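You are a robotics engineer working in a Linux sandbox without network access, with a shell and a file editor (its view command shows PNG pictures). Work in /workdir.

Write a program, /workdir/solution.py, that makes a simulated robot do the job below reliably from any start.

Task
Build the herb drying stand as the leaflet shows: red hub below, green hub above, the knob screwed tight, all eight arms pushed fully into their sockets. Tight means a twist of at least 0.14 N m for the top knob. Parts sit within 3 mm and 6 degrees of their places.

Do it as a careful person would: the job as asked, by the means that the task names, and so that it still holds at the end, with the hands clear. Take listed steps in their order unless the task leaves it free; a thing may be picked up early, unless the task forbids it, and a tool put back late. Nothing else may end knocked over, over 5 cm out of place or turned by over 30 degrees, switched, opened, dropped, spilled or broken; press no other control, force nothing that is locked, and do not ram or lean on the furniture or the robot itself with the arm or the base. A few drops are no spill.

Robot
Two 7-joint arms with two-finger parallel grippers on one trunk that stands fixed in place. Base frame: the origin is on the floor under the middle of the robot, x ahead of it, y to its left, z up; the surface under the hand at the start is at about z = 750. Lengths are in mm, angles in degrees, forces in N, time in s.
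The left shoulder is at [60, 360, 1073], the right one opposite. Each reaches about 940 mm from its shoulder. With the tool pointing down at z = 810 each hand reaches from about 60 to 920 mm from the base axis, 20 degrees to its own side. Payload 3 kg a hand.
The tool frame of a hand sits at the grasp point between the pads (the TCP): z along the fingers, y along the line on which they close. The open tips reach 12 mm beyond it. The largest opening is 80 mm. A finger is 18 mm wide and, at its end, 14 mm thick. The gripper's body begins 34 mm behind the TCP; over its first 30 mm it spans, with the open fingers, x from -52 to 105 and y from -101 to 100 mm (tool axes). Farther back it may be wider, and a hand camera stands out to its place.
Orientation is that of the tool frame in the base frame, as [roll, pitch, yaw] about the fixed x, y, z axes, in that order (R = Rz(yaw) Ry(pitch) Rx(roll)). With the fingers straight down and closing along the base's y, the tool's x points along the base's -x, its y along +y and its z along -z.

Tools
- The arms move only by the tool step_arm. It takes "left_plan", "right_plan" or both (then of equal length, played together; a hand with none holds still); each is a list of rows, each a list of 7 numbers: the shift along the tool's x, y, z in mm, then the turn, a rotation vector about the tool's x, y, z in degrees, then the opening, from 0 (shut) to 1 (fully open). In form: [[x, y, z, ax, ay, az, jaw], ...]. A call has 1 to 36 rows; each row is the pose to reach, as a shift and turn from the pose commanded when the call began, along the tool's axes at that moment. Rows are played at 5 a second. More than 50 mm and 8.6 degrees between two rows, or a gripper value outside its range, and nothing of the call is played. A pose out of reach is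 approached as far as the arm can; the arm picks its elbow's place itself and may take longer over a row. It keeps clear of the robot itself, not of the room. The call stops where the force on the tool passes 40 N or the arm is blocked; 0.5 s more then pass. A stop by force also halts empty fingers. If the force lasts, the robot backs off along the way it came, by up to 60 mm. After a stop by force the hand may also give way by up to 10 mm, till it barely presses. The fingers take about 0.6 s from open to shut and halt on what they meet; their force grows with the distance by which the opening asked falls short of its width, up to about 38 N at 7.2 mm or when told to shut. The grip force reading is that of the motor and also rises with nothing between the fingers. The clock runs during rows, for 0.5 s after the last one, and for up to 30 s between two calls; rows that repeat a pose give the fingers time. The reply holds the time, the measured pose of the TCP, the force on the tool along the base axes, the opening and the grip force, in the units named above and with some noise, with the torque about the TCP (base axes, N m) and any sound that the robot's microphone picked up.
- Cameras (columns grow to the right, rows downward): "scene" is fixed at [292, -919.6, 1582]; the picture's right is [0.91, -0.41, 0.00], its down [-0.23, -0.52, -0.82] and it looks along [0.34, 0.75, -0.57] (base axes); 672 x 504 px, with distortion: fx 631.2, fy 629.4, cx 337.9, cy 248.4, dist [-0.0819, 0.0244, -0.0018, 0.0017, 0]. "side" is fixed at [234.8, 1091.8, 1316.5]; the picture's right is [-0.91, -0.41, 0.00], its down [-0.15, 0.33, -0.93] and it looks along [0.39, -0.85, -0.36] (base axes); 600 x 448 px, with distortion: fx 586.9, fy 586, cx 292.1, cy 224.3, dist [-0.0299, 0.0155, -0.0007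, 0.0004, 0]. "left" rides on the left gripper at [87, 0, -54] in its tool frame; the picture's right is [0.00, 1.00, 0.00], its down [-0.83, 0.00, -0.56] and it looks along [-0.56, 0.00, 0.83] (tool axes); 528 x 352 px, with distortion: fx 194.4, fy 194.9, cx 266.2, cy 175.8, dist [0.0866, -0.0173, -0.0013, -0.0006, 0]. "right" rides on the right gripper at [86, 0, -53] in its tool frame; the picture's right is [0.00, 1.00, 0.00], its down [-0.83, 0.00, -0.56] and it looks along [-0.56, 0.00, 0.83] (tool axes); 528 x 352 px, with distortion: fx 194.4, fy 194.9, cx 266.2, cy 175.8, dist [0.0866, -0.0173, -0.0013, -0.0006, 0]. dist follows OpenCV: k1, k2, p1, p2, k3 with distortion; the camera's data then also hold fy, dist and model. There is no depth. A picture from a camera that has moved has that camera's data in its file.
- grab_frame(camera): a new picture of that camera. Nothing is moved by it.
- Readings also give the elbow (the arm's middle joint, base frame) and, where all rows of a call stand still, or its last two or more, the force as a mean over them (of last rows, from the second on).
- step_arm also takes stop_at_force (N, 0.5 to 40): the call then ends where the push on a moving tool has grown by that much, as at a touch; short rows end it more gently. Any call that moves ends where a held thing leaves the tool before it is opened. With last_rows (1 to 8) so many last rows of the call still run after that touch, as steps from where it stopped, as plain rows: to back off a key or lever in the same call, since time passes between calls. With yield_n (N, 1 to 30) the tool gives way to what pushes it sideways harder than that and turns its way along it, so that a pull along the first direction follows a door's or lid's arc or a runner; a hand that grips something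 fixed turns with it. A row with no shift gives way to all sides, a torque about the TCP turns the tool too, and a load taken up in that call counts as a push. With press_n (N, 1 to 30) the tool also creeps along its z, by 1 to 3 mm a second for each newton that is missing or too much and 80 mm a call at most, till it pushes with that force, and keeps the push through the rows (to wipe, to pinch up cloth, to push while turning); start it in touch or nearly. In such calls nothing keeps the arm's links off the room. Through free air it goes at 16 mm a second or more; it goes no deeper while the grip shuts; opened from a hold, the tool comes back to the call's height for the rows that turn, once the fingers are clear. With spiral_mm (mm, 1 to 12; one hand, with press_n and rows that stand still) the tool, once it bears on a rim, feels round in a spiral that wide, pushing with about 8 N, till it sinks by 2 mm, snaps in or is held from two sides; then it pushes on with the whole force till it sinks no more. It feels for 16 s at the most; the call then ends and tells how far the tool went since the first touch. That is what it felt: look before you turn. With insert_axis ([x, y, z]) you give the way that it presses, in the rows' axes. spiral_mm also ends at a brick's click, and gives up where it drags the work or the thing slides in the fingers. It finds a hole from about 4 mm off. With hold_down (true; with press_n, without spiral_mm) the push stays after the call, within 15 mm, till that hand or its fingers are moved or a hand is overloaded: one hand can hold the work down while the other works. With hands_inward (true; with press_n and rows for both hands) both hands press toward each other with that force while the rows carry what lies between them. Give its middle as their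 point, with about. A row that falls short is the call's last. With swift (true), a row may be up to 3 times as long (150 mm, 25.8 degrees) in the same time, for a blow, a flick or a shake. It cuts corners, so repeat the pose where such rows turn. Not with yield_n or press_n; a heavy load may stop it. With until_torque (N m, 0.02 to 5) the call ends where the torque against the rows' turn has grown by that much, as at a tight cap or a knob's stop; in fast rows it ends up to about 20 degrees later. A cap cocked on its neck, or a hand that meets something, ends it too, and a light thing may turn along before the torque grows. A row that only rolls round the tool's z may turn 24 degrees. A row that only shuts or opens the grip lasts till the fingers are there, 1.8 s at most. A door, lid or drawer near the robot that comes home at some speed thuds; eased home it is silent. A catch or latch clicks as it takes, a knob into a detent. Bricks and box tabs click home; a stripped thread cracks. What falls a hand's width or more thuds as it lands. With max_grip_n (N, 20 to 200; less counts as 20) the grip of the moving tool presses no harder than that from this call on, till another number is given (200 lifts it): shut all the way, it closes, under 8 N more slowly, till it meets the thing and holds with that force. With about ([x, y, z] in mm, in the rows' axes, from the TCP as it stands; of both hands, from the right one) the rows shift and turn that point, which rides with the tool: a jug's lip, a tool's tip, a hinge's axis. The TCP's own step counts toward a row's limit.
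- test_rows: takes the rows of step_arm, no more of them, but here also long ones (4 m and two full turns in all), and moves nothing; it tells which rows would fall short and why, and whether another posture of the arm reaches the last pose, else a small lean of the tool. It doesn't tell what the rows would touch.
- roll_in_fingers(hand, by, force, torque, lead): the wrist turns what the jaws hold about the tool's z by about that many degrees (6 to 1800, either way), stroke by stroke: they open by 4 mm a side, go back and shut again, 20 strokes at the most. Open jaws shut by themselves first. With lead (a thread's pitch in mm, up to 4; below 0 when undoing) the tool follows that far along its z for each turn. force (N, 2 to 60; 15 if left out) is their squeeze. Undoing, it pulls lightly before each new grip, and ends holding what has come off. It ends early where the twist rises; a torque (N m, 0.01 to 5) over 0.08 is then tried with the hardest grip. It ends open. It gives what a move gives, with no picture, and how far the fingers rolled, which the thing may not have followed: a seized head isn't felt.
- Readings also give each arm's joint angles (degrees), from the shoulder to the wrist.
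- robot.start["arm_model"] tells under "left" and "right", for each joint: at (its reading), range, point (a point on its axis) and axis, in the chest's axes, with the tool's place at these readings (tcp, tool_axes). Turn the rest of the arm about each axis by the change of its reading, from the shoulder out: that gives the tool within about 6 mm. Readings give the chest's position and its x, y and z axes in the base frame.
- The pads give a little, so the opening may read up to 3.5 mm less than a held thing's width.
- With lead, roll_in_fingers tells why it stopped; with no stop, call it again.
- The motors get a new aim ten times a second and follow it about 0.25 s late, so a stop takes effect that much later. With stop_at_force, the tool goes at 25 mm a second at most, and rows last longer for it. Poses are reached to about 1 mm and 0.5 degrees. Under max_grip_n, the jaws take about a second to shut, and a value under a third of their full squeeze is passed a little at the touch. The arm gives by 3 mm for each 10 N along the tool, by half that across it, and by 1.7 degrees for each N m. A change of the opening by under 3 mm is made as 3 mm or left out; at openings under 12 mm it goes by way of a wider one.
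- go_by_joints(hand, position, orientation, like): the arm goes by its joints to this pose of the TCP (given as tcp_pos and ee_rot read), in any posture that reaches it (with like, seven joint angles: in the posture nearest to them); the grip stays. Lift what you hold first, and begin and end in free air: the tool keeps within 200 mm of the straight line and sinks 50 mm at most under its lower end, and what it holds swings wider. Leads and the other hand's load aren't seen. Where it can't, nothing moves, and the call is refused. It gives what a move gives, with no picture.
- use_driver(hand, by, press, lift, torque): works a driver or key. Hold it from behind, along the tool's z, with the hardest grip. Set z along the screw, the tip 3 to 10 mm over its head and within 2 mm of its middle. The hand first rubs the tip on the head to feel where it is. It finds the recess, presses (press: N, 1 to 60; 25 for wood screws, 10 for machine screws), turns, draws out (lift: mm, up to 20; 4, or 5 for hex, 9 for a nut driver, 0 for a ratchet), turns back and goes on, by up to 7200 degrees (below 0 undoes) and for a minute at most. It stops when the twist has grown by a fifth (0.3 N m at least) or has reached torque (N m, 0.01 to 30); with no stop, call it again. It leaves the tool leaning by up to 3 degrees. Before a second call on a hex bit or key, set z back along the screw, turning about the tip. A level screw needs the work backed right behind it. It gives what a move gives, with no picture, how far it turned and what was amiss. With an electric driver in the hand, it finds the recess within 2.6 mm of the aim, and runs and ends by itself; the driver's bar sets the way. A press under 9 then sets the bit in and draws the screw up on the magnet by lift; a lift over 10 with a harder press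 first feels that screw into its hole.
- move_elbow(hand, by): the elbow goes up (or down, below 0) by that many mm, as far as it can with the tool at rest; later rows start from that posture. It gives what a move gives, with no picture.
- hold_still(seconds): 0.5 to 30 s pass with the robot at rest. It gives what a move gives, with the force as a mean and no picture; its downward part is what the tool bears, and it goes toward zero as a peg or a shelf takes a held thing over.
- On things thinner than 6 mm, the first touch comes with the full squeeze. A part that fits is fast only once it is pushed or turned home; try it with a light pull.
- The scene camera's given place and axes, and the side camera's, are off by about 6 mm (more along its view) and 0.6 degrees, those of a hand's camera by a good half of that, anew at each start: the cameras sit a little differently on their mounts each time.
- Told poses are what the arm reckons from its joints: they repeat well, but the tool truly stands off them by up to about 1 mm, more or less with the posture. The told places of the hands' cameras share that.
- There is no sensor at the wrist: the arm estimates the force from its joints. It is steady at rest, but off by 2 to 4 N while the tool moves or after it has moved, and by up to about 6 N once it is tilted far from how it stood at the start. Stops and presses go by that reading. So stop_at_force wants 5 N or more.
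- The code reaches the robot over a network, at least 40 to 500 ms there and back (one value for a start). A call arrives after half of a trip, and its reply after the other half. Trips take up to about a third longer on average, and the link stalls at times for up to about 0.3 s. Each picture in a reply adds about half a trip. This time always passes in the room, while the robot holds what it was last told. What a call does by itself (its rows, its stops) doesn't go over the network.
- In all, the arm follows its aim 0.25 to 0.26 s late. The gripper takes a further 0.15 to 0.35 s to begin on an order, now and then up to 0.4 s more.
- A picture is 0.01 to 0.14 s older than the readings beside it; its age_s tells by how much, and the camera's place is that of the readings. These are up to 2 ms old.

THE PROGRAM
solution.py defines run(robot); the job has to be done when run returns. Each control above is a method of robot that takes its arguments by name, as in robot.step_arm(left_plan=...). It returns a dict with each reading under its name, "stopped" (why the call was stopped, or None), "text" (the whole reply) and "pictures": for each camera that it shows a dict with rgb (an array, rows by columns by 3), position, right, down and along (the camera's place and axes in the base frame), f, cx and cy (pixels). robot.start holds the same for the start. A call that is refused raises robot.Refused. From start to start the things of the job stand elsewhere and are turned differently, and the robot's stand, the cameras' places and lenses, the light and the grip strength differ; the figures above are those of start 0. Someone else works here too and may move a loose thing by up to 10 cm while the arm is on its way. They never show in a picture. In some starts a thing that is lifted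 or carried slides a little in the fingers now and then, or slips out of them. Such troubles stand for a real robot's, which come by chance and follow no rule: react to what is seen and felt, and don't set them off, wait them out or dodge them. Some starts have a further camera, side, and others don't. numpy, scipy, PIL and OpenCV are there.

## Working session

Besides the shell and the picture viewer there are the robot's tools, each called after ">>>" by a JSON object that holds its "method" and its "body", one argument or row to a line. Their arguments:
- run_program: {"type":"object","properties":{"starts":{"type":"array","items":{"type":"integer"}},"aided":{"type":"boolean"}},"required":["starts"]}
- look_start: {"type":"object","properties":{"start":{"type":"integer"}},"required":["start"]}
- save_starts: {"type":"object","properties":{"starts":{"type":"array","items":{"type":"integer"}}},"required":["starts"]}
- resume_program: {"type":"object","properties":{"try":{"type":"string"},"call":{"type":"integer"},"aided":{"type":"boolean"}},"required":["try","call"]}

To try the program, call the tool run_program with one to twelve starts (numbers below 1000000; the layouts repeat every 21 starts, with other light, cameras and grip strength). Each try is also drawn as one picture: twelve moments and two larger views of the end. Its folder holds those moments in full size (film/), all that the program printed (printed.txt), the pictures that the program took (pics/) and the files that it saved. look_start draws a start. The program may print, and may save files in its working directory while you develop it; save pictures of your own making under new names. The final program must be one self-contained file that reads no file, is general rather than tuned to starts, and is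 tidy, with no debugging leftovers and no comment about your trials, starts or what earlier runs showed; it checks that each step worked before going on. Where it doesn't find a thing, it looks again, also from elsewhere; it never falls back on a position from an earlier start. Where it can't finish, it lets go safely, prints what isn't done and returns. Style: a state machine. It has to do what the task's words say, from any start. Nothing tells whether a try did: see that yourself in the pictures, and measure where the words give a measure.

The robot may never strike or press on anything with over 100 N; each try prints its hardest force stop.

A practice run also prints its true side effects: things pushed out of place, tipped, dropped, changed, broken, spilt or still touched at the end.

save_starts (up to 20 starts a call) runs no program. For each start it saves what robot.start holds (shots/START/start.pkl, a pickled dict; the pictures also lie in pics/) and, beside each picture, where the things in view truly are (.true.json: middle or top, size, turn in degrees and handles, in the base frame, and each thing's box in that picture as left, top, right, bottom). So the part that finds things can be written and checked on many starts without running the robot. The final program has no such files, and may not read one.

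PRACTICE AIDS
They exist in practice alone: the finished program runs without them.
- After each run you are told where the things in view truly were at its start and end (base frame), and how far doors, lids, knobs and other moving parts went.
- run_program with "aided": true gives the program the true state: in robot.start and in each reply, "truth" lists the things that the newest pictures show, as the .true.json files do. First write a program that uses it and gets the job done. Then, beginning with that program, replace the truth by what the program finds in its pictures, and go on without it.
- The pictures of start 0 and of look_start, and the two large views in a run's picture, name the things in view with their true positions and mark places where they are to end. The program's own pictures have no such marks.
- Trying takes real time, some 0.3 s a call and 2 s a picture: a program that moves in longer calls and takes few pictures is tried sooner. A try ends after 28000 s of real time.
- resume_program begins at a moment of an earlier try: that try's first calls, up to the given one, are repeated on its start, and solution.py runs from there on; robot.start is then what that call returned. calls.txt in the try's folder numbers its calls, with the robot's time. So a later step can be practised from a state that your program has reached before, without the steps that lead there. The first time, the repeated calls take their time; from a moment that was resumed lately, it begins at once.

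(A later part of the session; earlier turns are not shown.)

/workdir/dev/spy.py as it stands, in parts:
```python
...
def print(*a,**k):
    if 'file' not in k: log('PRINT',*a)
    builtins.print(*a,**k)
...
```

>>> {"method": "run_program", "body": {
  "starts": [504,505,506,508,510,512,514,516,518,520,522,524]
}}

```text
start 504: the program ran to its end; ended at 1619 s after 589 calls; force stops 0; side effects: none; picture: runs/045_start504/film.png
truly, at the start (base frame, mm): herb stand post middle [850.0, 291.0, 782.0], turned 158.0 degrees; hub spacer middle [606.0, 18.0, 774.0], turned -37.0 degrees; drying arm middle [770.0, 295.0, 773.0], turned 0.0 degrees; drying arm middle [724.0, 295.0, 773.0], turned 0.0 degrees; drying arm middle [678.0, 295.0, 773.0], turned 0.0 degrees; drying arm middle [632.0, 295.0, 773.0], turned 0.0 degrees; red hub middle [878.0, -111.0, 772.0], turned 135.0 degrees; drying arm middle [770.0, -195.0, 773.0], turned 0.0 degrees; drying arm middle [724.0, -195.0, 773.0], turned 0.0 degrees; drying arm middle [678.0, -195.0, 773.0], turned 0.0 degrees; drying arm middle [632.0, -195.0, 773.0], turned 0.0 degrees; green hub middle [874.0, -289.0, 772.0], turned -46.0 degrees; top knob middle [660.0, -70.0, 775.0], turned -78.0 degrees; herb stand work board middle [740.0, 50.0, 765.0], turned -90.0 degrees; herb stand foot middle [790.0, 50.0, 773.0], turned -90.0 degrees
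truly, at the end (base frame, mm): herb stand post middle [752.0, 51.0, 876.0], turned -66.0 degrees; hub spacer middle [752.0, 51.0, 933.0], turned -56.0 degrees; drying arm middle [829.0, 85.0, 917.0], turned -62.0 degrees; drying arm middle [719.0, 128.0, 917.0], turned 28.0 degrees; drying arm middle [782.0, 129.0, 974.0], turned -4.0 degrees; drying arm middle [674.0, 82.0, 973.0], turned 90.0 degrees; red hub middle [752.0, 52.0, 905.0], turned 114.0 degrees; drying arm middle [786.0, -25.0, 917.0], turned 19.0 degrees; drying arm middle [676.0, 18.0, 917.0], turned -62.0 degrees; drying arm middle [829.0, 21.0, 973.0], turned 57.0 degrees; drying arm middle [721.0, -26.0, 973.0], turned -47.0 degrees; green hub middle [752.0, 51.0, 961.0], turned -67.0 degrees; top knob middle [752.0, 51.0, 990.0], turned 74.0 degrees
truly, parts that move: kitchen scale tare button slides from 0 (shut) to 2 (open) mm: -0 at the start, -0 to -0 on the way, -0 at the end
post: in place
red: in place
spacer: in place
green: in place
knob: in place
knob: tight
red arm 1: in place
red arm 2: in place
red arm 3: in place
red arm 4: in place
green arm 1: in place
green arm 2: in place
green arm 3: in place
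green arm 4: in place
The stand is built.

start 505: the program ran to its end; ended at 1494 s after 607 calls; force stops 0; side effects: none; picture: runs/045_start505/film.png
truly, at the start (base frame, mm): herb stand post middle [850.0, 191.0, 782.0], turned 160.0 degrees; hub spacer middle [645.0, -20.0, 774.0], turned -124.0 degrees; drying arm middle [770.0, 195.0, 773.0], turned 0.0 degrees; drying arm middle [724.0, 195.0, 773.0], turned 0.0 degrees; drying arm middle [678.0, 195.0, 773.0], turned 0.0 degrees; drying arm middle [632.0, 195.0, 773.0], turned 0.0 degrees; red hub middle [739.0, -167.0, 772.0], turned 87.0 degrees; drying arm middle [770.0, -295.0, 773.0], turned 0.0 degrees; drying arm middle [724.0, -295.0, 773.0], turned 0.0 degrees; drying arm middle [678.0, -295.0, 773.0], turned 0.0 degrees; drying arm middle [632.0, -295.0, 773.0], turned 0.0 degrees; green hub middle [901.0, -289.0, 769.0], turned 2.0 degrees; top knob middle [826.0, -144.0, 775.0], turned -149.0 degrees; herb stand work board middle [740.0, -50.0, 765.0], turned -90.0 degrees; herb stand foot middle [790.0, -50.0, 773.0], turned -90.0 degrees
truly, at the end (base frame, mm): herb stand post middle [750.0, -52.0, 876.0], turned -110.0 degrees; hub spacer middle [750.0, -52.0, 933.0], turned -114.0 degrees; drying arm middle [780.0, 26.0, 918.0], turned -12.0 degrees; drying arm middle [673.0, -23.0, 917.0], turned 65.0 degrees; drying arm middle [826.0, -17.0, 973.0], turned -43.0 degrees; drying arm middle [716.0, 24.0, 973.0], turned 47.0 degrees; red hub middle [751.0, -52.0, 905.0], turned 69.0 degrees; drying arm middle [828.0, -81.0, 918.0], turned 62.0 degrees; drying arm middle [721.0, -130.0, 917.0], turned -25.0 degrees; drying arm middle [785.0,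 -128.0, 973.0], turned 4.0 degrees; drying arm middle [675.0, -86.0, 973.0], turned -99.0 degrees; green hub middle [750.0, -52.0, 961.0], turned 70.0 degrees; top knob middle [750.0, -52.0, 990.0], turned -14.0 degrees
post: in place
red: in place
spacer: in place
green: in place
knob: in place
knob: tight
red arm 1: in place
red arm 2: in place
red arm 3: in place
red arm 4: in place
green arm 1: in place
green arm 2: in place
green arm 3: in place
green arm 4: in place
The stand is built.

start 506: the program ran to its end; ended at 1487 s after 590 calls; force stops 0; side effects: none; picture: runs/045_start506/film.png
truly, at the start (base frame, mm): herb stand post middle [850.0, 191.0, 782.0], turned 160.0 degrees; hub spacer middle [624.0, 5.0, 774.0], turned -104.0 degrees; drying arm middle [770.0, 195.0, 773.0], turned 0.0 degrees; drying arm middle [724.0, 195.0, 773.0], turned 0.0 degrees; drying arm middle [678.0, 195.0, 773.0], turned 0.0 degrees; drying arm middle [632.0, 195.0, 773.0], turned 0.0 degrees; red hub middle [860.0, -181.0, 772.0], turned 141.0 degrees; drying arm middle [770.0, -295.0, 773.0], turned 0.0 degrees; drying arm middle [724.0, -295.0, 773.0], turned 0.0 degrees; drying arm middle [678.0, -295.0, 773.0], turned 0.0 degrees; drying arm middle [632.0, -295.0, 773.0], turned 0.0 degrees; green hub middle [870.0, -326.0, 772.0], turned 2.0 degrees; top knob middle [678.0, -87.0, 775.0], turned 136.0 degrees
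truly, at the end (base frame, mm): herb stand post middle [752.0, -53.0, 876.0], turned -110.0 degrees; hub spacer middle [752.0, -53.0, 933.0], turned -112.0 degrees; drying arm middle [779.0, 25.0, 917.0], turned -14.0 degrees; drying arm middle [673.0, -26.0, 917.0], turned 66.0 degrees; drying arm middle [828.0, -18.0, 973.0], turned -40.0 degrees; drying arm middle [717.0, 22.0, 973.0], turned 50.0 degrees; red hub middle [752.0, -53.0, 905.0], turned 161.0 degrees; drying arm middle [831.0, -81.0, 917.0], turned 66.0 degrees; drying arm middle [725.0, -132.0, 917.0], turned -30.0 degrees; drying arm middle [787.0, -129.0, 973.0], turned 1.0 degrees; drying arm middle [677.0, -88.0, 974.0], turned -82.0 degrees; green hub middle [752.0, -53.0, 961.0], turned 70.0 degrees; top knob middle [752.0, -53.0, 990.0], turned -62.0 degrees
post: in place
red: in place
spacer: in place
green: in place
knob: in place
knob: tight
red arm 1: in place
red arm 2: in place
red arm 3: in place
red arm 4: in place
green arm 1: in place
green arm 2: in place
green arm 3: in place
green arm 4: in place
The stand is built.

start 508: the program ran to its end; ended at 1572 s after 641 calls; force stops 0; side effects: none; picture: runs/045_start508/film.png
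truly, at the start (base frame, mm): herb stand post middle [850.0, 191.0, 782.0], turned 161.0 degrees; hub spacer middle [610.0, -2.0, 774.0], turned -74.0 degrees; drying arm middle [770.0, 195.0, 773.0], turned 0.0 degrees; drying arm middle [724.0, 195.0, 773.0], turned 0.0 degrees; drying arm middle [678.0, 195.0, 773.0], turned 0.0 degrees; drying arm middle [632.0, 195.0, 773.0], turned 0.0 degrees; red hub middle [900.0, -201.0, 769.0], turned -30.0 degrees; drying arm middle [770.0, -295.0, 773.0], turned 0.0 degrees; drying arm middle [724.0, -295.0, 773.0], turned 0.0 degrees; drying arm middle [678.0, -295.0, 773.0], turned 0.0 degrees; drying arm middle [632.0, -295.0, 773.0], turned 0.0 degrees; green hub middle [882.0, -345.0, 772.0], turned -83.0 degrees; top knob middle [733.0, -149.0, 775.0], turned 138.0 degrees; herb stand work board middle [740.0, -50.0, 765.0], turned -90.0 degrees; herb stand foot middle [790.0, -50.0, 773.0], turned -90.0 degrees
truly, at the end (base frame, mm): herb stand post middle [751.0, -50.0, 876.0], turned -109.0 degrees; hub spacer middle [752.0, -50.0, 933.0], turned -64.0 degrees; drying arm middle [779.0, 28.0, 917.0], turned -15.0 degrees; drying arm middle [673.0, -22.0, 917.0], turned 66.0 degrees; drying arm middle [827.0, -14.0, 973.0], turned -39.0 degrees; drying arm middle [716.0, 25.0, 973.0], turned 51.0 degrees; red hub middle [752.0, -50.0, 905.0], turned -19.0 degrees; drying arm middle [830.0, -78.0, 917.0], turned 66.0 degrees; drying arm middle [724.0, -129.0, 917.0], turned -24.0 degrees; drying arm middle [788.0, -125.0, 974.0], turned 8.0 degrees; drying arm middle [677.0, -86.0, 974.0], turned -84.0 degrees; green hub middle [752.0, -50.0, 961.0], turned -19.0 degrees; top knob middle [751.0, -50.0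, 990.0], turned -71.0 degrees
post: in place
red: in place
spacer: in place
green: in place
knob: in place
knob: tight
red arm 1: in place
red arm 2: in place
red arm 3: in place
red arm 4: in place
green arm 1: in place
green arm 2: in place
green arm 3: in place
green arm 4: in place
The stand is built.

start 510: the program ran to its end; ended at 1451 s after 613 calls; force stops 0; side effects: none; picture: runs/045_start510/film.png
truly, at the start (base frame, mm): herb stand post middle [850.0, 241.0, 782.0], turned 158.0 degrees; hub spacer middle [659.0, -6.0, 774.0], turned -29.0 degrees; drying arm middle [770.0, 245.0, 773.0], turned 0.0 degrees; drying arm middle [724.0, 245.0, 773.0], turned 0.0 degrees; drying arm middle [678.0, 245.0, 773.0], turned 0.0 degrees; drying arm middle [632.0, 245.0, 773.0], turned 0.0 degrees; red hub middle [903.0, -122.0, 768.0], turned 83.0 degrees; drying arm middle [770.0, -245.0, 773.0], turned 0.0 degrees; drying arm middle [724.0, -245.0, 773.0], turned 0.0 degrees; drying arm middle [678.0, -245.0, 773.0], turned 0.0 degrees; drying arm middle [632.0, -245.0, 773.0], turned 0.0 degrees; green hub middle [854.0, -308.0, 772.0], turned 56.0 degrees; top knob middle [682.0, -138.0, 775.0], turned -9.0 degrees; herb stand work board middle [740.0, 0.0, 765.0], turned -90.0 degrees; herb stand foot middle [790.0, 0.0, 773.0], turned -90.0 degrees
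truly, at the end (base frame, mm): herb stand post middle [754.0, -15.0, 876.0], turned -111.0 degrees; hub spacer middle [755.0, -15.0, 933.0], turned -34.0 degrees; drying arm middle [785.0, 63.0, 918.0], turned -14.0 degrees; drying arm middle [677.0, 16.0, 917.0], turned 64.0 degrees; drying arm middle [831.0, 19.0, 973.0], turned -44.0 degrees; drying arm middle [721.0, 62.0, 973.0], turned 49.0 degrees; red hub middle [754.0, -14.0, 905.0], turned 68.0 degrees; drying arm middle [832.0, -45.0, 917.0], turned 64.0 degrees; drying arm middle [724.0, -92.0, 917.0], turned -26.0 degrees; drying arm middle [788.0, -91.0, 974.0], turned 4.0 degrees; drying arm middle [678.0, -48.0, 973.0], turned -88.0 degrees; green hub middle [754.0, -14.0, 961.0], turned 68.0 degrees; top knob middle [754.0, -15.0, 990.0], turned 159.0 degrees
truly, parts that move: kitchen scale tare button slides from 0 (shut) to 2 (open) mm: -0 at the start, -0 to -0 on the way, -0 at the end
post: in place
red: in place
spacer: in place
green: in place
knob: in place
knob: tight
red arm 1: in place
red arm 2: in place
red arm 3: in place
red arm 4: in place
green arm 1: in place
green arm 2: in place
green arm 3: in place
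green arm 4: in place
The stand is built.

start 512: the program ran to its end; ended at 1539 s after 624 calls; force stops 0; side effects: none; picture: runs/045_start512/film.png
truly, at the start (base frame, mm): herb stand post middle [850.0, 291.0, 782.0], turned 158.0 degrees; hub spacer middle [630.0, 47.0, 774.0], turned 47.0 degrees; drying arm middle [770.0, 295.0, 773.0], turned 0.0 degrees; drying arm middle [724.0, 295.0, 773.0], turned 0.0 degrees; drying arm middle [678.0, 295.0, 773.0], turned 0.0 degrees; drying arm middle [632.0, 295.0, 773.0], turned 0.0 degrees; red hub middle [858.0, -90.0, 772.0], turned 159.0 degrees; drying arm middle [770.0, -195.0, 773.0], turned 0.0 degrees; drying arm middle [724.0, -195.0, 773.0], turned 0.0 degrees; drying arm middle [678.0, -195.0, 773.0], turned 0.0 degrees; drying arm middle [632.0, -195.0, 773.0], turned 0.0 degrees; green hub middle [902.0, -226.0, 769.0], turned 122.0 degrees; top knob middle [662.0, -91.0, 775.0], turned -34.0 degrees; herb stand work board middle [740.0, 50.0, 765.0], turned -90.0 degrees
truly, at the end (base frame, mm): herb stand post middle [753.0, 51.0, 876.0], turned 24.0 degrees; hub spacer middle [753.0, 51.0, 933.0], turned 58.0 degrees; drying arm middle [829.0, 84.0, 918.0], turned -63.0 degrees; drying arm middle [720.0, 127.0, 917.0], turned 28.0 degrees; drying arm middle [783.0, 128.0, 974.0], turned -5.0 degrees; drying arm middle [675.0, 81.0, 974.0], turned 87.0 degrees; red hub middle [753.0, 51.0, 905.0], turned 114.0 degrees; drying arm middle [786.0, -26.0, 918.0], turned 25.0 degrees; drying arm middle [676.0, 18.0, 917.0], turned -62.0 degrees; drying arm middle [722.0, -27.0, 973.0], turned -47.0 degrees; drying arm middle [830.0, 20.0, 973.0], turned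 47.0 degrees; green hub middle [753.0, 51.0, 961.0], turned -67.0 degrees; top knob middle [753.0, 51.0, 990.0], turned 94.0 degrees
truly, parts that move: kitchen scale tare button slides from 0 (shut) to 2 (open) mm: -0 at the start, -0 to -0 on the way, -0 at the end
post: in place
red: in place
spacer: in place
green: in place
knob: in place
knob: tight
red arm 1: in place
red arm 2: in place
red arm 3: in place
red arm 4: in place
green arm 1: in place
green arm 2: in place
green arm 3: in place
green arm 4: in place
The stand is built.

start 514: the program ran to its end; ended at 1517 s after 629 calls; force stops 0; side effects: none; picture: runs/045_start514/film.png
truly, at the start (base frame, mm): herb stand post middle [850.0, 191.0, 782.0], turned 158.0 degrees; hub spacer middle [607.0, -62.0, 774.0], turned -23.0 degrees; drying arm middle [770.0, 195.0, 773.0], turned 0.0 degrees; drying arm middle [724.0, 195.0, 773.0], turned 0.0 degrees; drying arm middle [678.0, 195.0, 773.0], turned 0.0 degrees; drying arm middle [632.0, 195.0, 773.0], turned 0.0 degrees; red hub middle [843.0, -174.0, 772.0], turned -18.0 degrees; drying arm middle [770.0, -295.0, 773.0], turned 0.0 degrees; drying arm middle [724.0, -295.0, 773.0], turned 0.0 degrees; drying arm middle [678.0, -295.0, 773.0], turned 0.0 degrees; drying arm middle [632.0, -295.0, 773.0], turned 0.0 degrees; green hub middle [888.0, -347.0, 772.0], turned -63.0 degrees; top knob middle [649.0, -120.0, 775.0], turned 28.0 degrees; herb stand work board middle [740.0, -50.0, 765.0], turned -90.0 degrees; herb stand foot middle [790.0, -50.0, 773.0], turned -90.0 degrees
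truly, at the end (base frame, mm): herb stand post middle [750.0, -51.0, 876.0], turned -110.0 degrees; hub spacer middle [750.0, -50.0, 933.0], turned -13.0 degrees; drying arm middle [778.0, 27.0, 918.0], turned -13.0 degrees; drying arm middle [672.0, -23.0, 917.0], turned 65.0 degrees; drying arm middle [825.0, -15.0, 973.0], turned -39.0 degrees; drying arm middle [715.0, 24.0, 974.0], turned 43.0 degrees; red hub middle [750.0, -51.0, 905.0], turned -20.0 degrees; drying arm middle [828.0, -79.0, 917.0], turned 65.0 degrees; drying arm middle [722.0, -129.0, 917.0], turned -25.0 degrees; drying arm middle [786.0, -126.0, 974.0], turned -14.0 degrees; drying arm middle [675.0, -86.0, 973.0], turned -85.0 degrees; green hub middle [750.0, -51.0, 961.0], turned -20.0 degrees; top knob middle [750.0, -51.0, 990.0], turned -110.0 degrees
post: in place
red: in place
spacer: in place
green: in place
knob: in place
knob: tight
put_in: the red arm 1 is not seen in its place
red arm 2: in place
red arm 3: in place
red arm 4: in place
green arm 1: in place
green arm 2: in place
green arm 3: in place
green arm 4: in place
The stand is built.

start 516: the program ran to its end; ended at 1629 s after 650 calls; force stops 0; side effects: none; picture: runs/045_start516/film.png
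truly, at the start (base frame, mm): herb stand post middle [850.0, 191.0, 782.0], turned 158.0 degrees; hub spacer middle [617.0, -47.0, 774.0], turned -42.0 degrees; drying arm middle [770.0, 195.0, 773.0], turned 0.0 degrees; drying arm middle [724.0, 195.0, 773.0], turned 0.0 degrees; drying arm middle [678.0, 195.0, 773.0], turned 0.0 degrees; drying arm middle [632.0, 195.0, 773.0], turned 0.0 degrees; red hub middle [880.0, -184.0, 772.0], turned 81.0 degrees; drying arm middle [770.0, -295.0, 773.0], turned 0.0 degrees; drying arm middle [724.0, -295.0, 773.0], turned 0.0 degrees; drying arm middle [678.0, -295.0, 773.0], turned 0.0 degrees; drying arm middle [632.0, -295.0, 773.0], turned 0.0 degrees; green hub middle [856.0, -390.0, 772.0], turned -94.0 degrees; top knob middle [637.0, -118.0, 775.0], turned 102.0 degrees; herb stand work board middle [740.0, -50.0, 765.0], turned -90.0 degrees
truly, at the end (base frame, mm): herb stand post middle [751.0, -50.0, 876.0], turned -111.0 degrees; hub spacer middle [751.0, -51.0, 933.0], turned -32.0 degrees; drying arm middle [781.0, 27.0, 917.0], turned -16.0 degrees; drying arm middle [673.0, -20.0, 917.0], turned 64.0 degrees; drying arm middle [827.0, -16.0, 973.0], turned -55.0 degrees; drying arm middle [717.0, 26.0, 973.0], turned 49.0 degrees; red hub middle [751.0, -50.0, 905.0], turned 69.0 degrees; drying arm middle [828.0, -80.0, 917.0], turned 64.0 degrees; drying arm middle [721.0, -128.0, 917.0], turned -26.0 degrees; drying arm middle [785.0, -126.0, 974.0], turned 9.0 degrees; drying arm middle [675.0, -84.0, 973.0], turned -86.0 degrees; green hub middle [751.0, -50.0, 961.0], turned -21.0 degrees; top knob middle [751.0, -50.0, 990.0], turned -141.0 degrees
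truly, parts that move: kitchen scale tare button slides from 0 (shut) to 2 (open) mm: -0 at the start, -0 to -0 on the way, -0 at the end
post: in place
red: in place
spacer: in place
green: in place
knob: in place
knob: tight
red arm 1: in place
red arm 2: in place
red arm 3: in place
red arm 4: in place
put_in: the green arm 1 has shifted in the fingers
put_in: the green arm 1 could not be put in as it was held
green arm 1: in place
green arm 2: in place
green arm 3: in place
green arm 4: in place
The stand is built.

start 518: the program ran to its end; ended at 1491 s after 626 calls; force stops 0; side effects: none; picture: runs/045_start518/film.png
truly, at the start (base frame, mm): herb stand post middle [850.0, 241.0, 782.0], turned 161.0 degrees; hub spacer middle [649.0, 7.0, 774.0], turned 171.0 degrees; drying arm middle [770.0, 245.0, 773.0], turned 0.0 degrees; drying arm middle [724.0, 245.0, 773.0], turned 0.0 degrees; drying arm middle [678.0, 245.0, 773.0], turned 0.0 degrees; drying arm middle [632.0, 245.0, 773.0], turned 0.0 degrees; red hub middle [877.0, -150.0, 772.0], turned 158.0 degrees; drying arm middle [770.0, -245.0, 773.0], turned 0.0 degrees; drying arm middle [724.0, -245.0, 773.0], turned 0.0 degrees; drying arm middle [678.0, -245.0, 773.0], turned 0.0 degrees; drying arm middle [632.0, -245.0, 773.0], turned 0.0 degrees; green hub middle [851.0, -286.0, 772.0], turned -124.0 degrees; top knob middle [750.0, -103.0, 775.0], turned 180.0 degrees; herb stand work board middle [740.0, 0.0, 765.0], turned -90.0 degrees; herb stand foot middle [790.0, 0.0, 773.0], turned -90.0 degrees
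truly, at the end (base frame, mm): herb stand post middle [753.0, -14.0, 876.0], turned -108.0 degrees; hub spacer middle [753.0, -14.0, 933.0], turned 166.0 degrees; drying arm middle [780.0, 65.0, 917.0], turned -7.0 degrees; drying arm middle [675.0, 13.0, 917.0], turned 67.0 degrees; drying arm middle [828.0, 23.0, 973.0], turned -39.0 degrees; drying arm middle [716.0, 60.0, 973.0], turned 52.0 degrees; red hub middle [754.0, -14.0, 905.0], turned 161.0 degrees; drying arm middle [833.0, -41.0, 917.0], turned 67.0 degrees; drying arm middle [791.0, -89.0, 974.0], turned 7.0 degrees; drying arm middle [727.0, -93.0, 917.0], turned -23.0 degrees; drying arm middle [679.0, -52.0, 973.0], turned -91.0 degrees; green hub middle [753.0, -15.0, 961.0], turned -108.0 degrees; top knob middle [753.0, -14.0, 990.0], turned -44.0 degrees
truly, parts that move: kitchen scale tare button slides from 0 (shut) to 2 (open) mm: -0 at the start, -0 to -0 on the way, -0 at the end
post: in place
red: in place
spacer: in place
green: in place
knob: in place
knob: tight
red arm 1: in place
red arm 2: in place
put_in: the red arm 3 could not be put in as it was held
red arm 3: in place
red arm 4: in place
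green arm 1: in place
green arm 2: in place
green arm 3: in place
green arm 4: in place
The stand is built.

start 520: the program ran to its end; ended at 1670 s after 603 calls; force stops 0; side effects: none; picture: runs/045_start520/film.png
truly, at the start (base frame, mm): herb stand post middle [850.0, 141.0, 782.0], turned 159.0 degrees; hub spacer middle [627.0, -41.0, 774.0], turned 92.0 degrees; drying arm middle [770.0, 145.0, 773.0], turned 0.0 degrees; drying arm middle [724.0, 145.0, 773.0], turned 0.0 degrees; drying arm middle [678.0, 145.0, 773.0], turned 0.0 degrees; drying arm middle [632.0, 145.0, 773.0], turned 0.0 degrees; red hub middle [838.0, -250.0, 772.0], turned -45.0 degrees; drying arm middle [770.0, -345.0, 773.0], turned 0.0 degrees; drying arm middle [724.0, -345.0, 773.0], turned 0.0 degrees; drying arm middle [678.0, -345.0, 773.0], turned 0.0 degrees; drying arm middle [632.0, -345.0, 773.0], turned 0.0 degrees; green hub middle [866.0, -404.0, 772.0], turned 57.0 degrees; top knob middle [682.0, -60.0, 775.0], turned 159.0 degrees; herb stand work board middle [740.0, -100.0, 765.0], turned -90.0 degrees; herb stand foot middle [790.0, -100.0, 773.0], turned -90.0 degrees
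truly, at the end (base frame, mm): herb stand post middle [753.0, -114.0, 876.0], turned -107.0 degrees; hub spacer middle [753.0, -114.0, 933.0], turned 104.0 degrees; drying arm middle [778.0, -35.0, 917.0], turned -13.0 degrees; drying arm middle [827.0, -75.0, 973.0], turned -51.0 degrees; drying arm middle [674.0, -89.0, 918.0], turned 65.0 degrees; drying arm middle [714.0, -40.0, 973.0], turned 53.0 degrees; red hub middle [753.0, -114.0, 905.0], turned -17.0 degrees; drying arm middle [833.0, -139.0, 917.0], turned 68.0 degrees; drying arm middle [728.0, -194.0, 917.0], turned -22.0 degrees; drying arm middle [792.0, -187.0, 974.0], turned 8.0 degrees; drying arm middle [680.0, -153.0, 974.0], turned -80.0 degrees; green hub middle [753.0, -114.0, 961.0], turned 73.0 degrees; top knob middle [753.0, -114.0, 990.0], turned -49.0 degrees
truly, parts that move: kitchen scale tare button slides from 0 (shut) to 2 (open) mm: -0 at the start, -0 to -0 on the way, -0 at the end
post: in place
red: in place
spacer: in place
green: in place
knob: in place
knob: tight
red arm 1: in place
red arm 2: in place
red arm 3: in place
red arm 4: in place
green arm 1: in place
green arm 2: in place
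green arm 3: in place
green arm 4: in place
The stand is built.

start 522: the program ran to its end; ended at 2196 s after 789 calls; force stops 0; side effects: none; picture: runs/045_start522/film.png
truly, at the start (base frame, mm): herb stand post middle [850.0, 191.0, 782.0], turned 158.0 degrees; hub spacer middle [610.0, -62.0, 774.0], turned -38.0 degrees; drying arm middle [770.0, 195.0, 773.0], turned 0.0 degrees; drying arm middle [724.0, 195.0, 773.0], turned 0.0 degrees; drying arm middle [678.0, 195.0, 773.0], turned 0.0 degrees; drying arm middle [632.0, 195.0, 773.0], turned 0.0 degrees; red hub middle [881.0, -191.0, 772.0], turned -96.0 degrees; drying arm middle [770.0, -295.0, 773.0], turned 0.0 degrees; drying arm middle [724.0, -295.0, 773.0], turned 0.0 degrees; drying arm middle [678.0, -295.0, 773.0], turned 0.0 degrees; drying arm middle [632.0, -295.0, 773.0], turned 0.0 degrees; green hub middle [867.0, -416.0, 772.0], turned -130.0 degrees; top knob middle [667.0, -117.0, 775.0], turned -145.0 degrees; herb stand work board middle [740.0, -50.0, 765.0], turned -90.0 degrees
truly, at the end (base frame, mm): herb stand post middle [754.0, -50.0, 876.0], turned -110.0 degrees; hub spacer middle [754.0, -49.0, 933.0], turned -26.0 degrees; drying arm middle [782.0, 29.0, 917.0], turned -15.0 degrees; drying arm middle [675.0, -21.0, 917.0], turned 66.0 degrees; drying arm middle [829.0, -14.0, 973.0], turned -39.0 degrees; drying arm middle [678.0, -85.0, 973.0], turned -97.0 degrees; red hub middle [754.0, -50.0, 905.0], turned -110.0 degrees; drying arm middle [832.0, -78.0, 917.0], turned 65.0 degrees; drying arm middle [725.0, -128.0, 917.0], turned -25.0 degrees; drying arm middle [718.0, 26.0, 973.0], turned 51.0 degrees; drying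 arm middle [789.0, -125.0, 974.0], turned 7.0 degrees; green hub middle [754.0, -50.0, 961.0], turned -110.0 degrees; top knob middle [754.0, -50.0, 990.0], turned -18.0 degrees
truly, parts that move: kitchen scale tare button slides from 0 (shut) to 2 (open) mm: -0 at the start, -0 to -0 on the way, -0 at the end
post: in place
fetch: the right hand was held up lifting the red: stopped in row 3 (right hand): the held thing left the tool; the commanded pose is now the measured one
red: in place
spacer: in place
green: in place
fetch: the knob slid too far in the fingers to be carried
knob: in place
knob: tight
red arm 1: in place
red arm 2: in place
red arm 3: in place
red arm 4: in place
green arm 1: in place
put_in: the left arm did not get through: stopped (left hand): the held thing left the tool; the commanded pose is now the measured one
green arm 2: in place
green arm 3: in place
fetch: the arm had to be moved first
green arm 4: in place
The stand is built.

start 524: the program ran to its end; ended at 3725 s after 1346 calls; force stops 0; side effects: ht arm4 on the floor; picture: runs/045_start524/film.png
truly, at the start (base frame, mm): herb stand post middle [850.0, 241.0, 782.0], turned 157.0 degrees; hub spacer middle [643.0, -15.0, 774.0], turned 65.0 degrees; drying arm middle [770.0, 245.0, 773.0], turned 0.0 degrees; drying arm middle [724.0, 245.0, 773.0], turned 0.0 degrees; drying arm middle [678.0, 245.0, 773.0], turned 0.0 degrees; drying arm middle [632.0, 245.0, 773.0], turned 0.0 degrees; red hub middle [878.0, -159.0, 772.0], turned -162.0 degrees; drying arm middle [770.0, -245.0, 773.0], turned 0.0 degrees; drying arm middle [724.0, -245.0, 773.0], turned 0.0 degrees; drying arm middle [678.0, -245.0, 773.0], turned 0.0 degrees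; drying arm middle [632.0, -245.0, 773.0], turned 0.0 degrees; green hub middle [859.0, -318.0, 772.0], turned -13.0 degrees; top knob middle [640.0, -112.0, 775.0], turned 54.0 degrees; herb stand work board middle [740.0, 0.0, 765.0], turned -90.0 degrees; herb stand foot middle [790.0, 0.0, 773.0], turned -90.0 degrees
truly, at the end (base frame, mm): herb stand post middle [754.0, 11.0, 876.0], turned -110.0 degrees; hub spacer middle [755.0, 11.0, 933.0], turned 71.0 degrees; drying arm middle [784.0, 89.0, 917.0], turned -16.0 degrees; drying arm middle [677.0, 41.0, 917.0], turned 64.0 degrees; drying arm middle [830.0, 47.0, 973.0], turned -44.0 degrees; drying arm middle [199.0, 223.0, 6.0], turned -94.0 degrees; red hub middle [754.0, 11.0, 905.0], turned -111.0 degrees; drying arm middle [832.0, -18.0, 917.0], turned 64.0 degrees; drying arm middle [725.0, -66.0, 917.0], turned -16.0 degrees; drying arm middle [719.0, 87.0, 973.0], turned 51.0 degrees; drying arm middle [1136.0, -254.0, 756.0], turned 171.0 degrees; green hub middle [755.0, 11.0, 961.0], turned -20.0 degrees; top knob middle [754.0, 11.0, 990.0], turned -123.0 degrees
truly, parts that move: kitchen scale tare button slides from 0 (shut) to 2 (open) mm: -0 at the start, -0 to -0 on the way, -0 at the end
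post: in place
red: in place
spacer: in place
green: in place
knob: in place
knob: tight
red arm 1: in place
red arm 2: in place
put_in: the red arm 3 has shifted in the fingers
put_in: the red arm 3 could not be put in as it was held
put_in: the red arm 3 is not seen in its place
red arm 4: in place
green arm 1: in place
put_in: the left arm did not get through: stopped (left hand): the held thing left the tool; the commanded pose is now the measured one
green arm 2: in place
put_in: the right arm did not get through: stopped (right hand): the held thing left the tool; the commanded pose is now the measured one
fetch: the arm is not to be found
fetch: the arm is not to be found
fetch: the arm is not to be found
fetch: the arm is not to be found
fetch: the arm is not to be found
fetch: the arm is not to be found
fetch: the arm is not to be found
fetch: the arm is not to be found
Not done: green arm 3, green arm 4
```

```bash
cd /workdir; cmp solution.py dev/solution_run045.py && echo same; cat > /tmp/chk.py <<'E'
import numpy as np
R={504:((752,51),[(829,85,917),(719,128,917),(782,129,974),(674,82,973),(786,-25,917),(676,18,917),(829,21,973),(721,-26,973)]),
505:((750,-52),[(780,26,918),(673,-23,917),(826,-17,973),(716,24,973),(828,-81,918),(721,-130,917),(785,-128,973),(675,-86,973)]),
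506:((752,-53),[(779,25,917),(673,-26,917),(828,-18,973),(717,22,973),(831,-81,917),(725,-132,917),(787,-129,973),(677,-88,974)]),
508:((752,-50),[(779,28,917),(673,-22,917),(827,-14,973),(716,25,973),(830,-78,917),(724,-129,917),(788,-125,974),(677,-86,974)]),
510:((754,-14),[(785,63,918),(677,16,917),(831,19,973),(721,62,973),(832,-45,917),(724,-92,917),(788,-91,974),(678,-48,973)]),
512:((753,51),[(829,84,918),(720,127,917),(783,128,974),(675,81,974),(786,-26,918),(676,18,917),(722,-27,973),(830,20,973)]),
514:((750,-51),[(778,27,918),(672,-23,917),(825,-15,973),(715,24,974),(828,-79,917),(722,-129,917),(786,-126,974),(675,-86,973)]),
516:((751,-50),[(781,27,917),(673,-20,917),(827,-16,973),(717,26,973),(828,-80,917),(721,-128,917),(785,-126,974),(675,-84,973)]),
518:((753.5,-14),[(780,65,917),(675,13,917),(828,23,973),(716,60,973),(833,-41,917),(791,-89,974),(727,-93,917),(679,-52,973)]),
520:((753,-114),[(778,-35,917),(827,-75,973),(674,-89,918),(714,-40,973),(833,-139,917),(728,-194,917),(792,-187,974),(680,-153,974)]),
522:((754,-50),[(782,29,917),(675,-21,917),(829,-14,973),(678,-85,973),(832,-78,917),(725,-128,917),(718,26,973),(789,-125,974)])}
for s,(c,a) in R.items():
    a=np.array(a,float); r=np.hypot(*(a[:,:2]-c).T); print(s,r.min().round(1),r.max().round(1),sorted(set(a[:,2])))
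E
python3 /tmp/chk.py; tail -5 runs/045_start524/calls.txt
```

```text
same
504 82.6 84.2 [np.float64(917.0), np.float64(973.0), np.float64(974.0)]
505 82.3 83.7 [np.float64(917.0), np.float64(918.0), np.float64(973.0)]
506 82.5 83.8 [np.float64(917.0), np.float64(973.0), np.float64(974.0)]
508 82.5 83.8 [np.float64(917.0), np.float64(973.0), np.float64(974.0)]
510 82.6 84.2 [np.float64(917.0), np.float64(918.0), np.float64(973.0), np.float64(974.0)]
512 82.6 83.9 [np.float64(917.0), np.float64(918.0), np.float64(973.0), np.float64(974.0)]
514 82.8 83.2 [np.float64(917.0), np.float64(918.0), np.float64(973.0), np.float64(974.0)]
516 82.6 83.6 [np.float64(917.0), np.float64(973.0), np.float64(974.0)]
518 83.0 84.0 [np.float64(917.0), np.float64(973.0), np.float64(974.0)]
520 82.8 83.8 [np.float64(917.0), np.float64(918.0), np.float64(973.0), np.float64(974.0)]
522 82.8 84.2 [np.float64(917.0), np.float64(973.0), np.float64(974.0)]
1342 3713.9 s go_by_joints
1343 3715.7 s go_by_joints
1344 3715.9 s grab_frame
1345 3722.5 s go_by_joints
1346 3724.7 s go_by_joints
```

View /workdir/runs/045_start524/film.png

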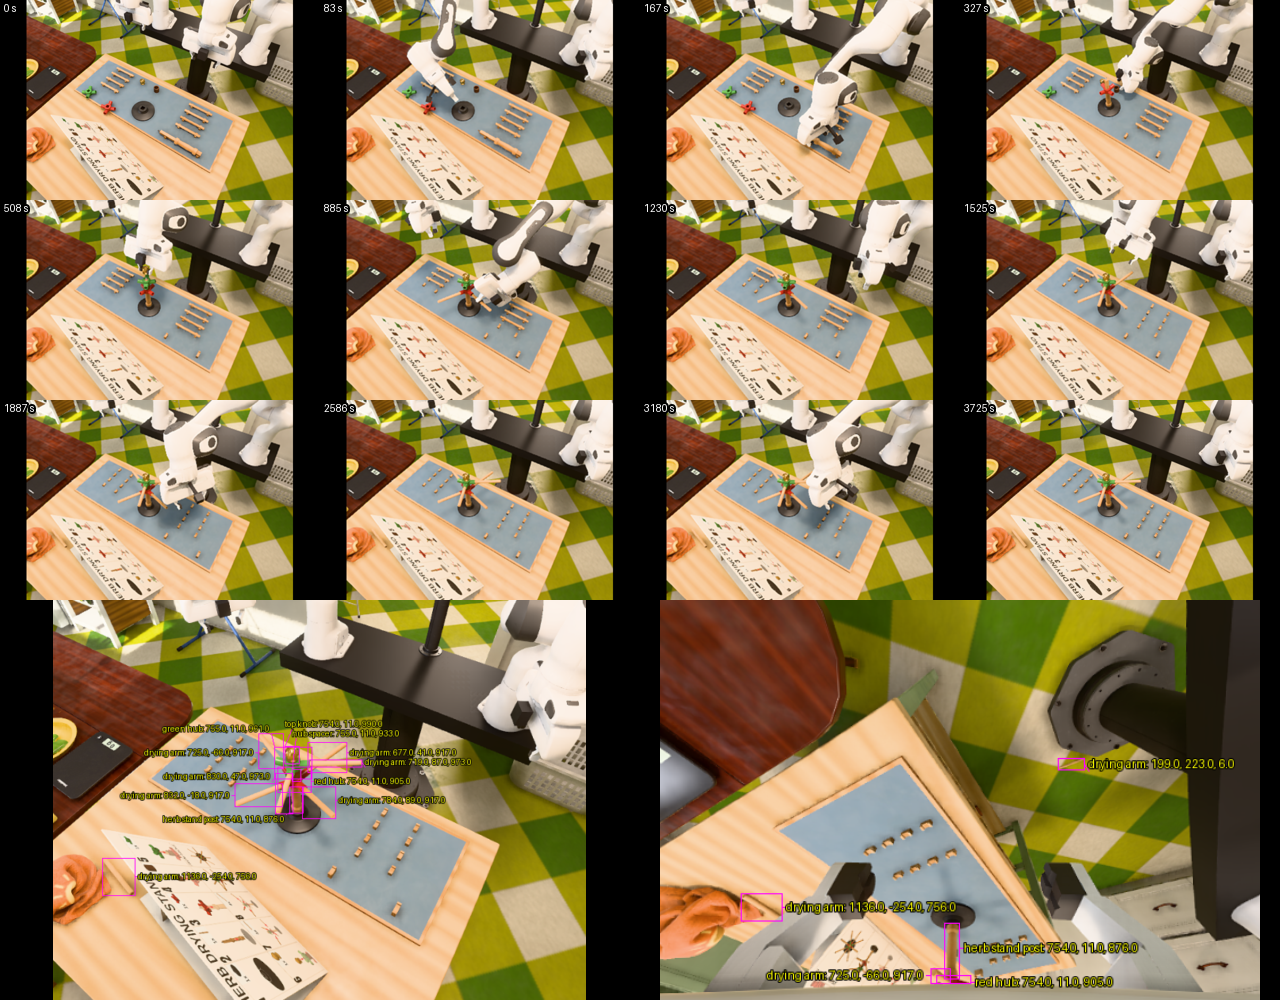

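View /workdir/runs/045_start522/film.png

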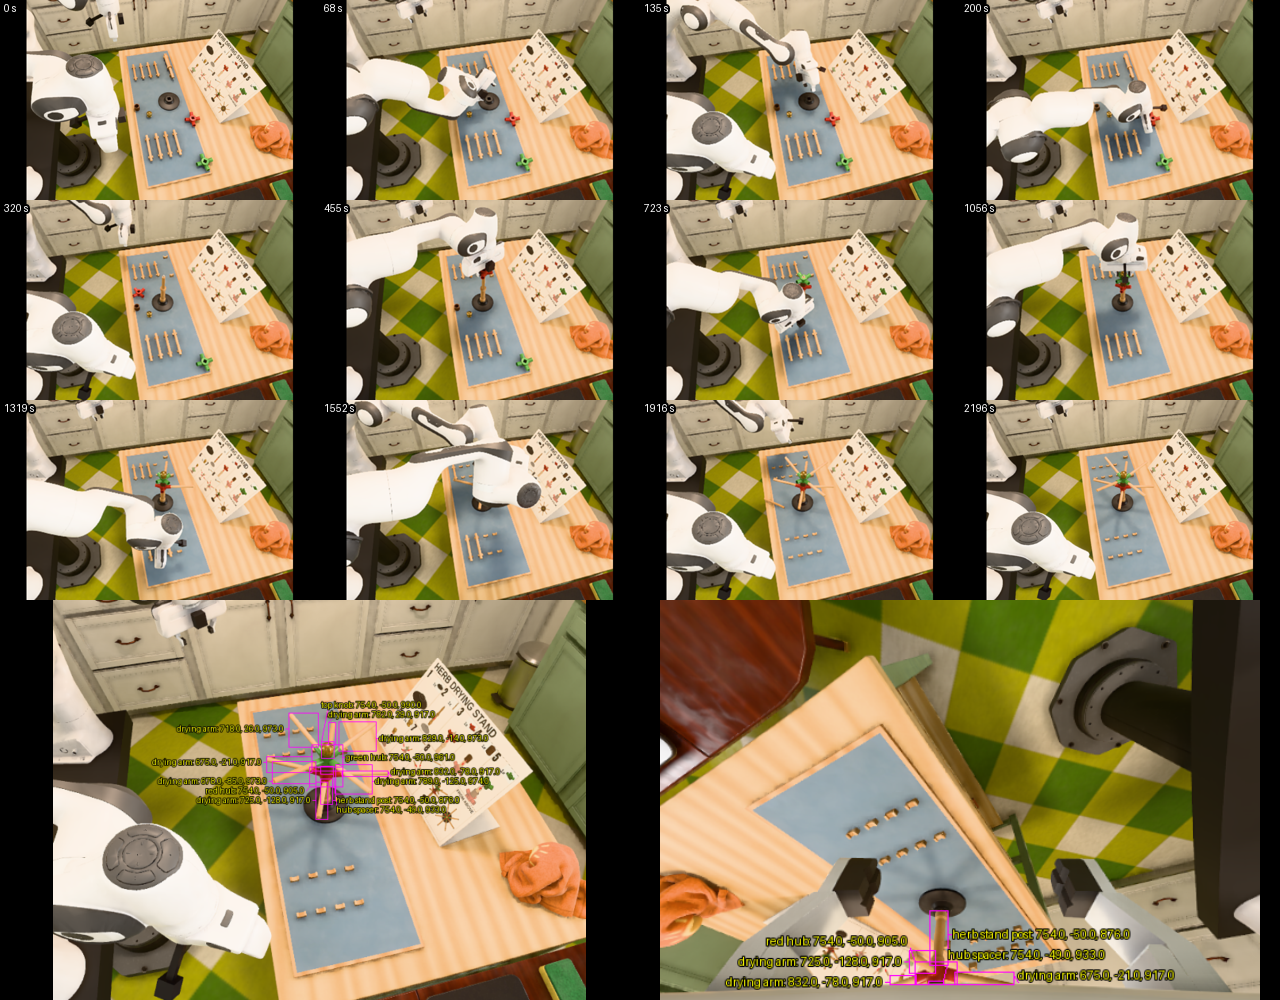

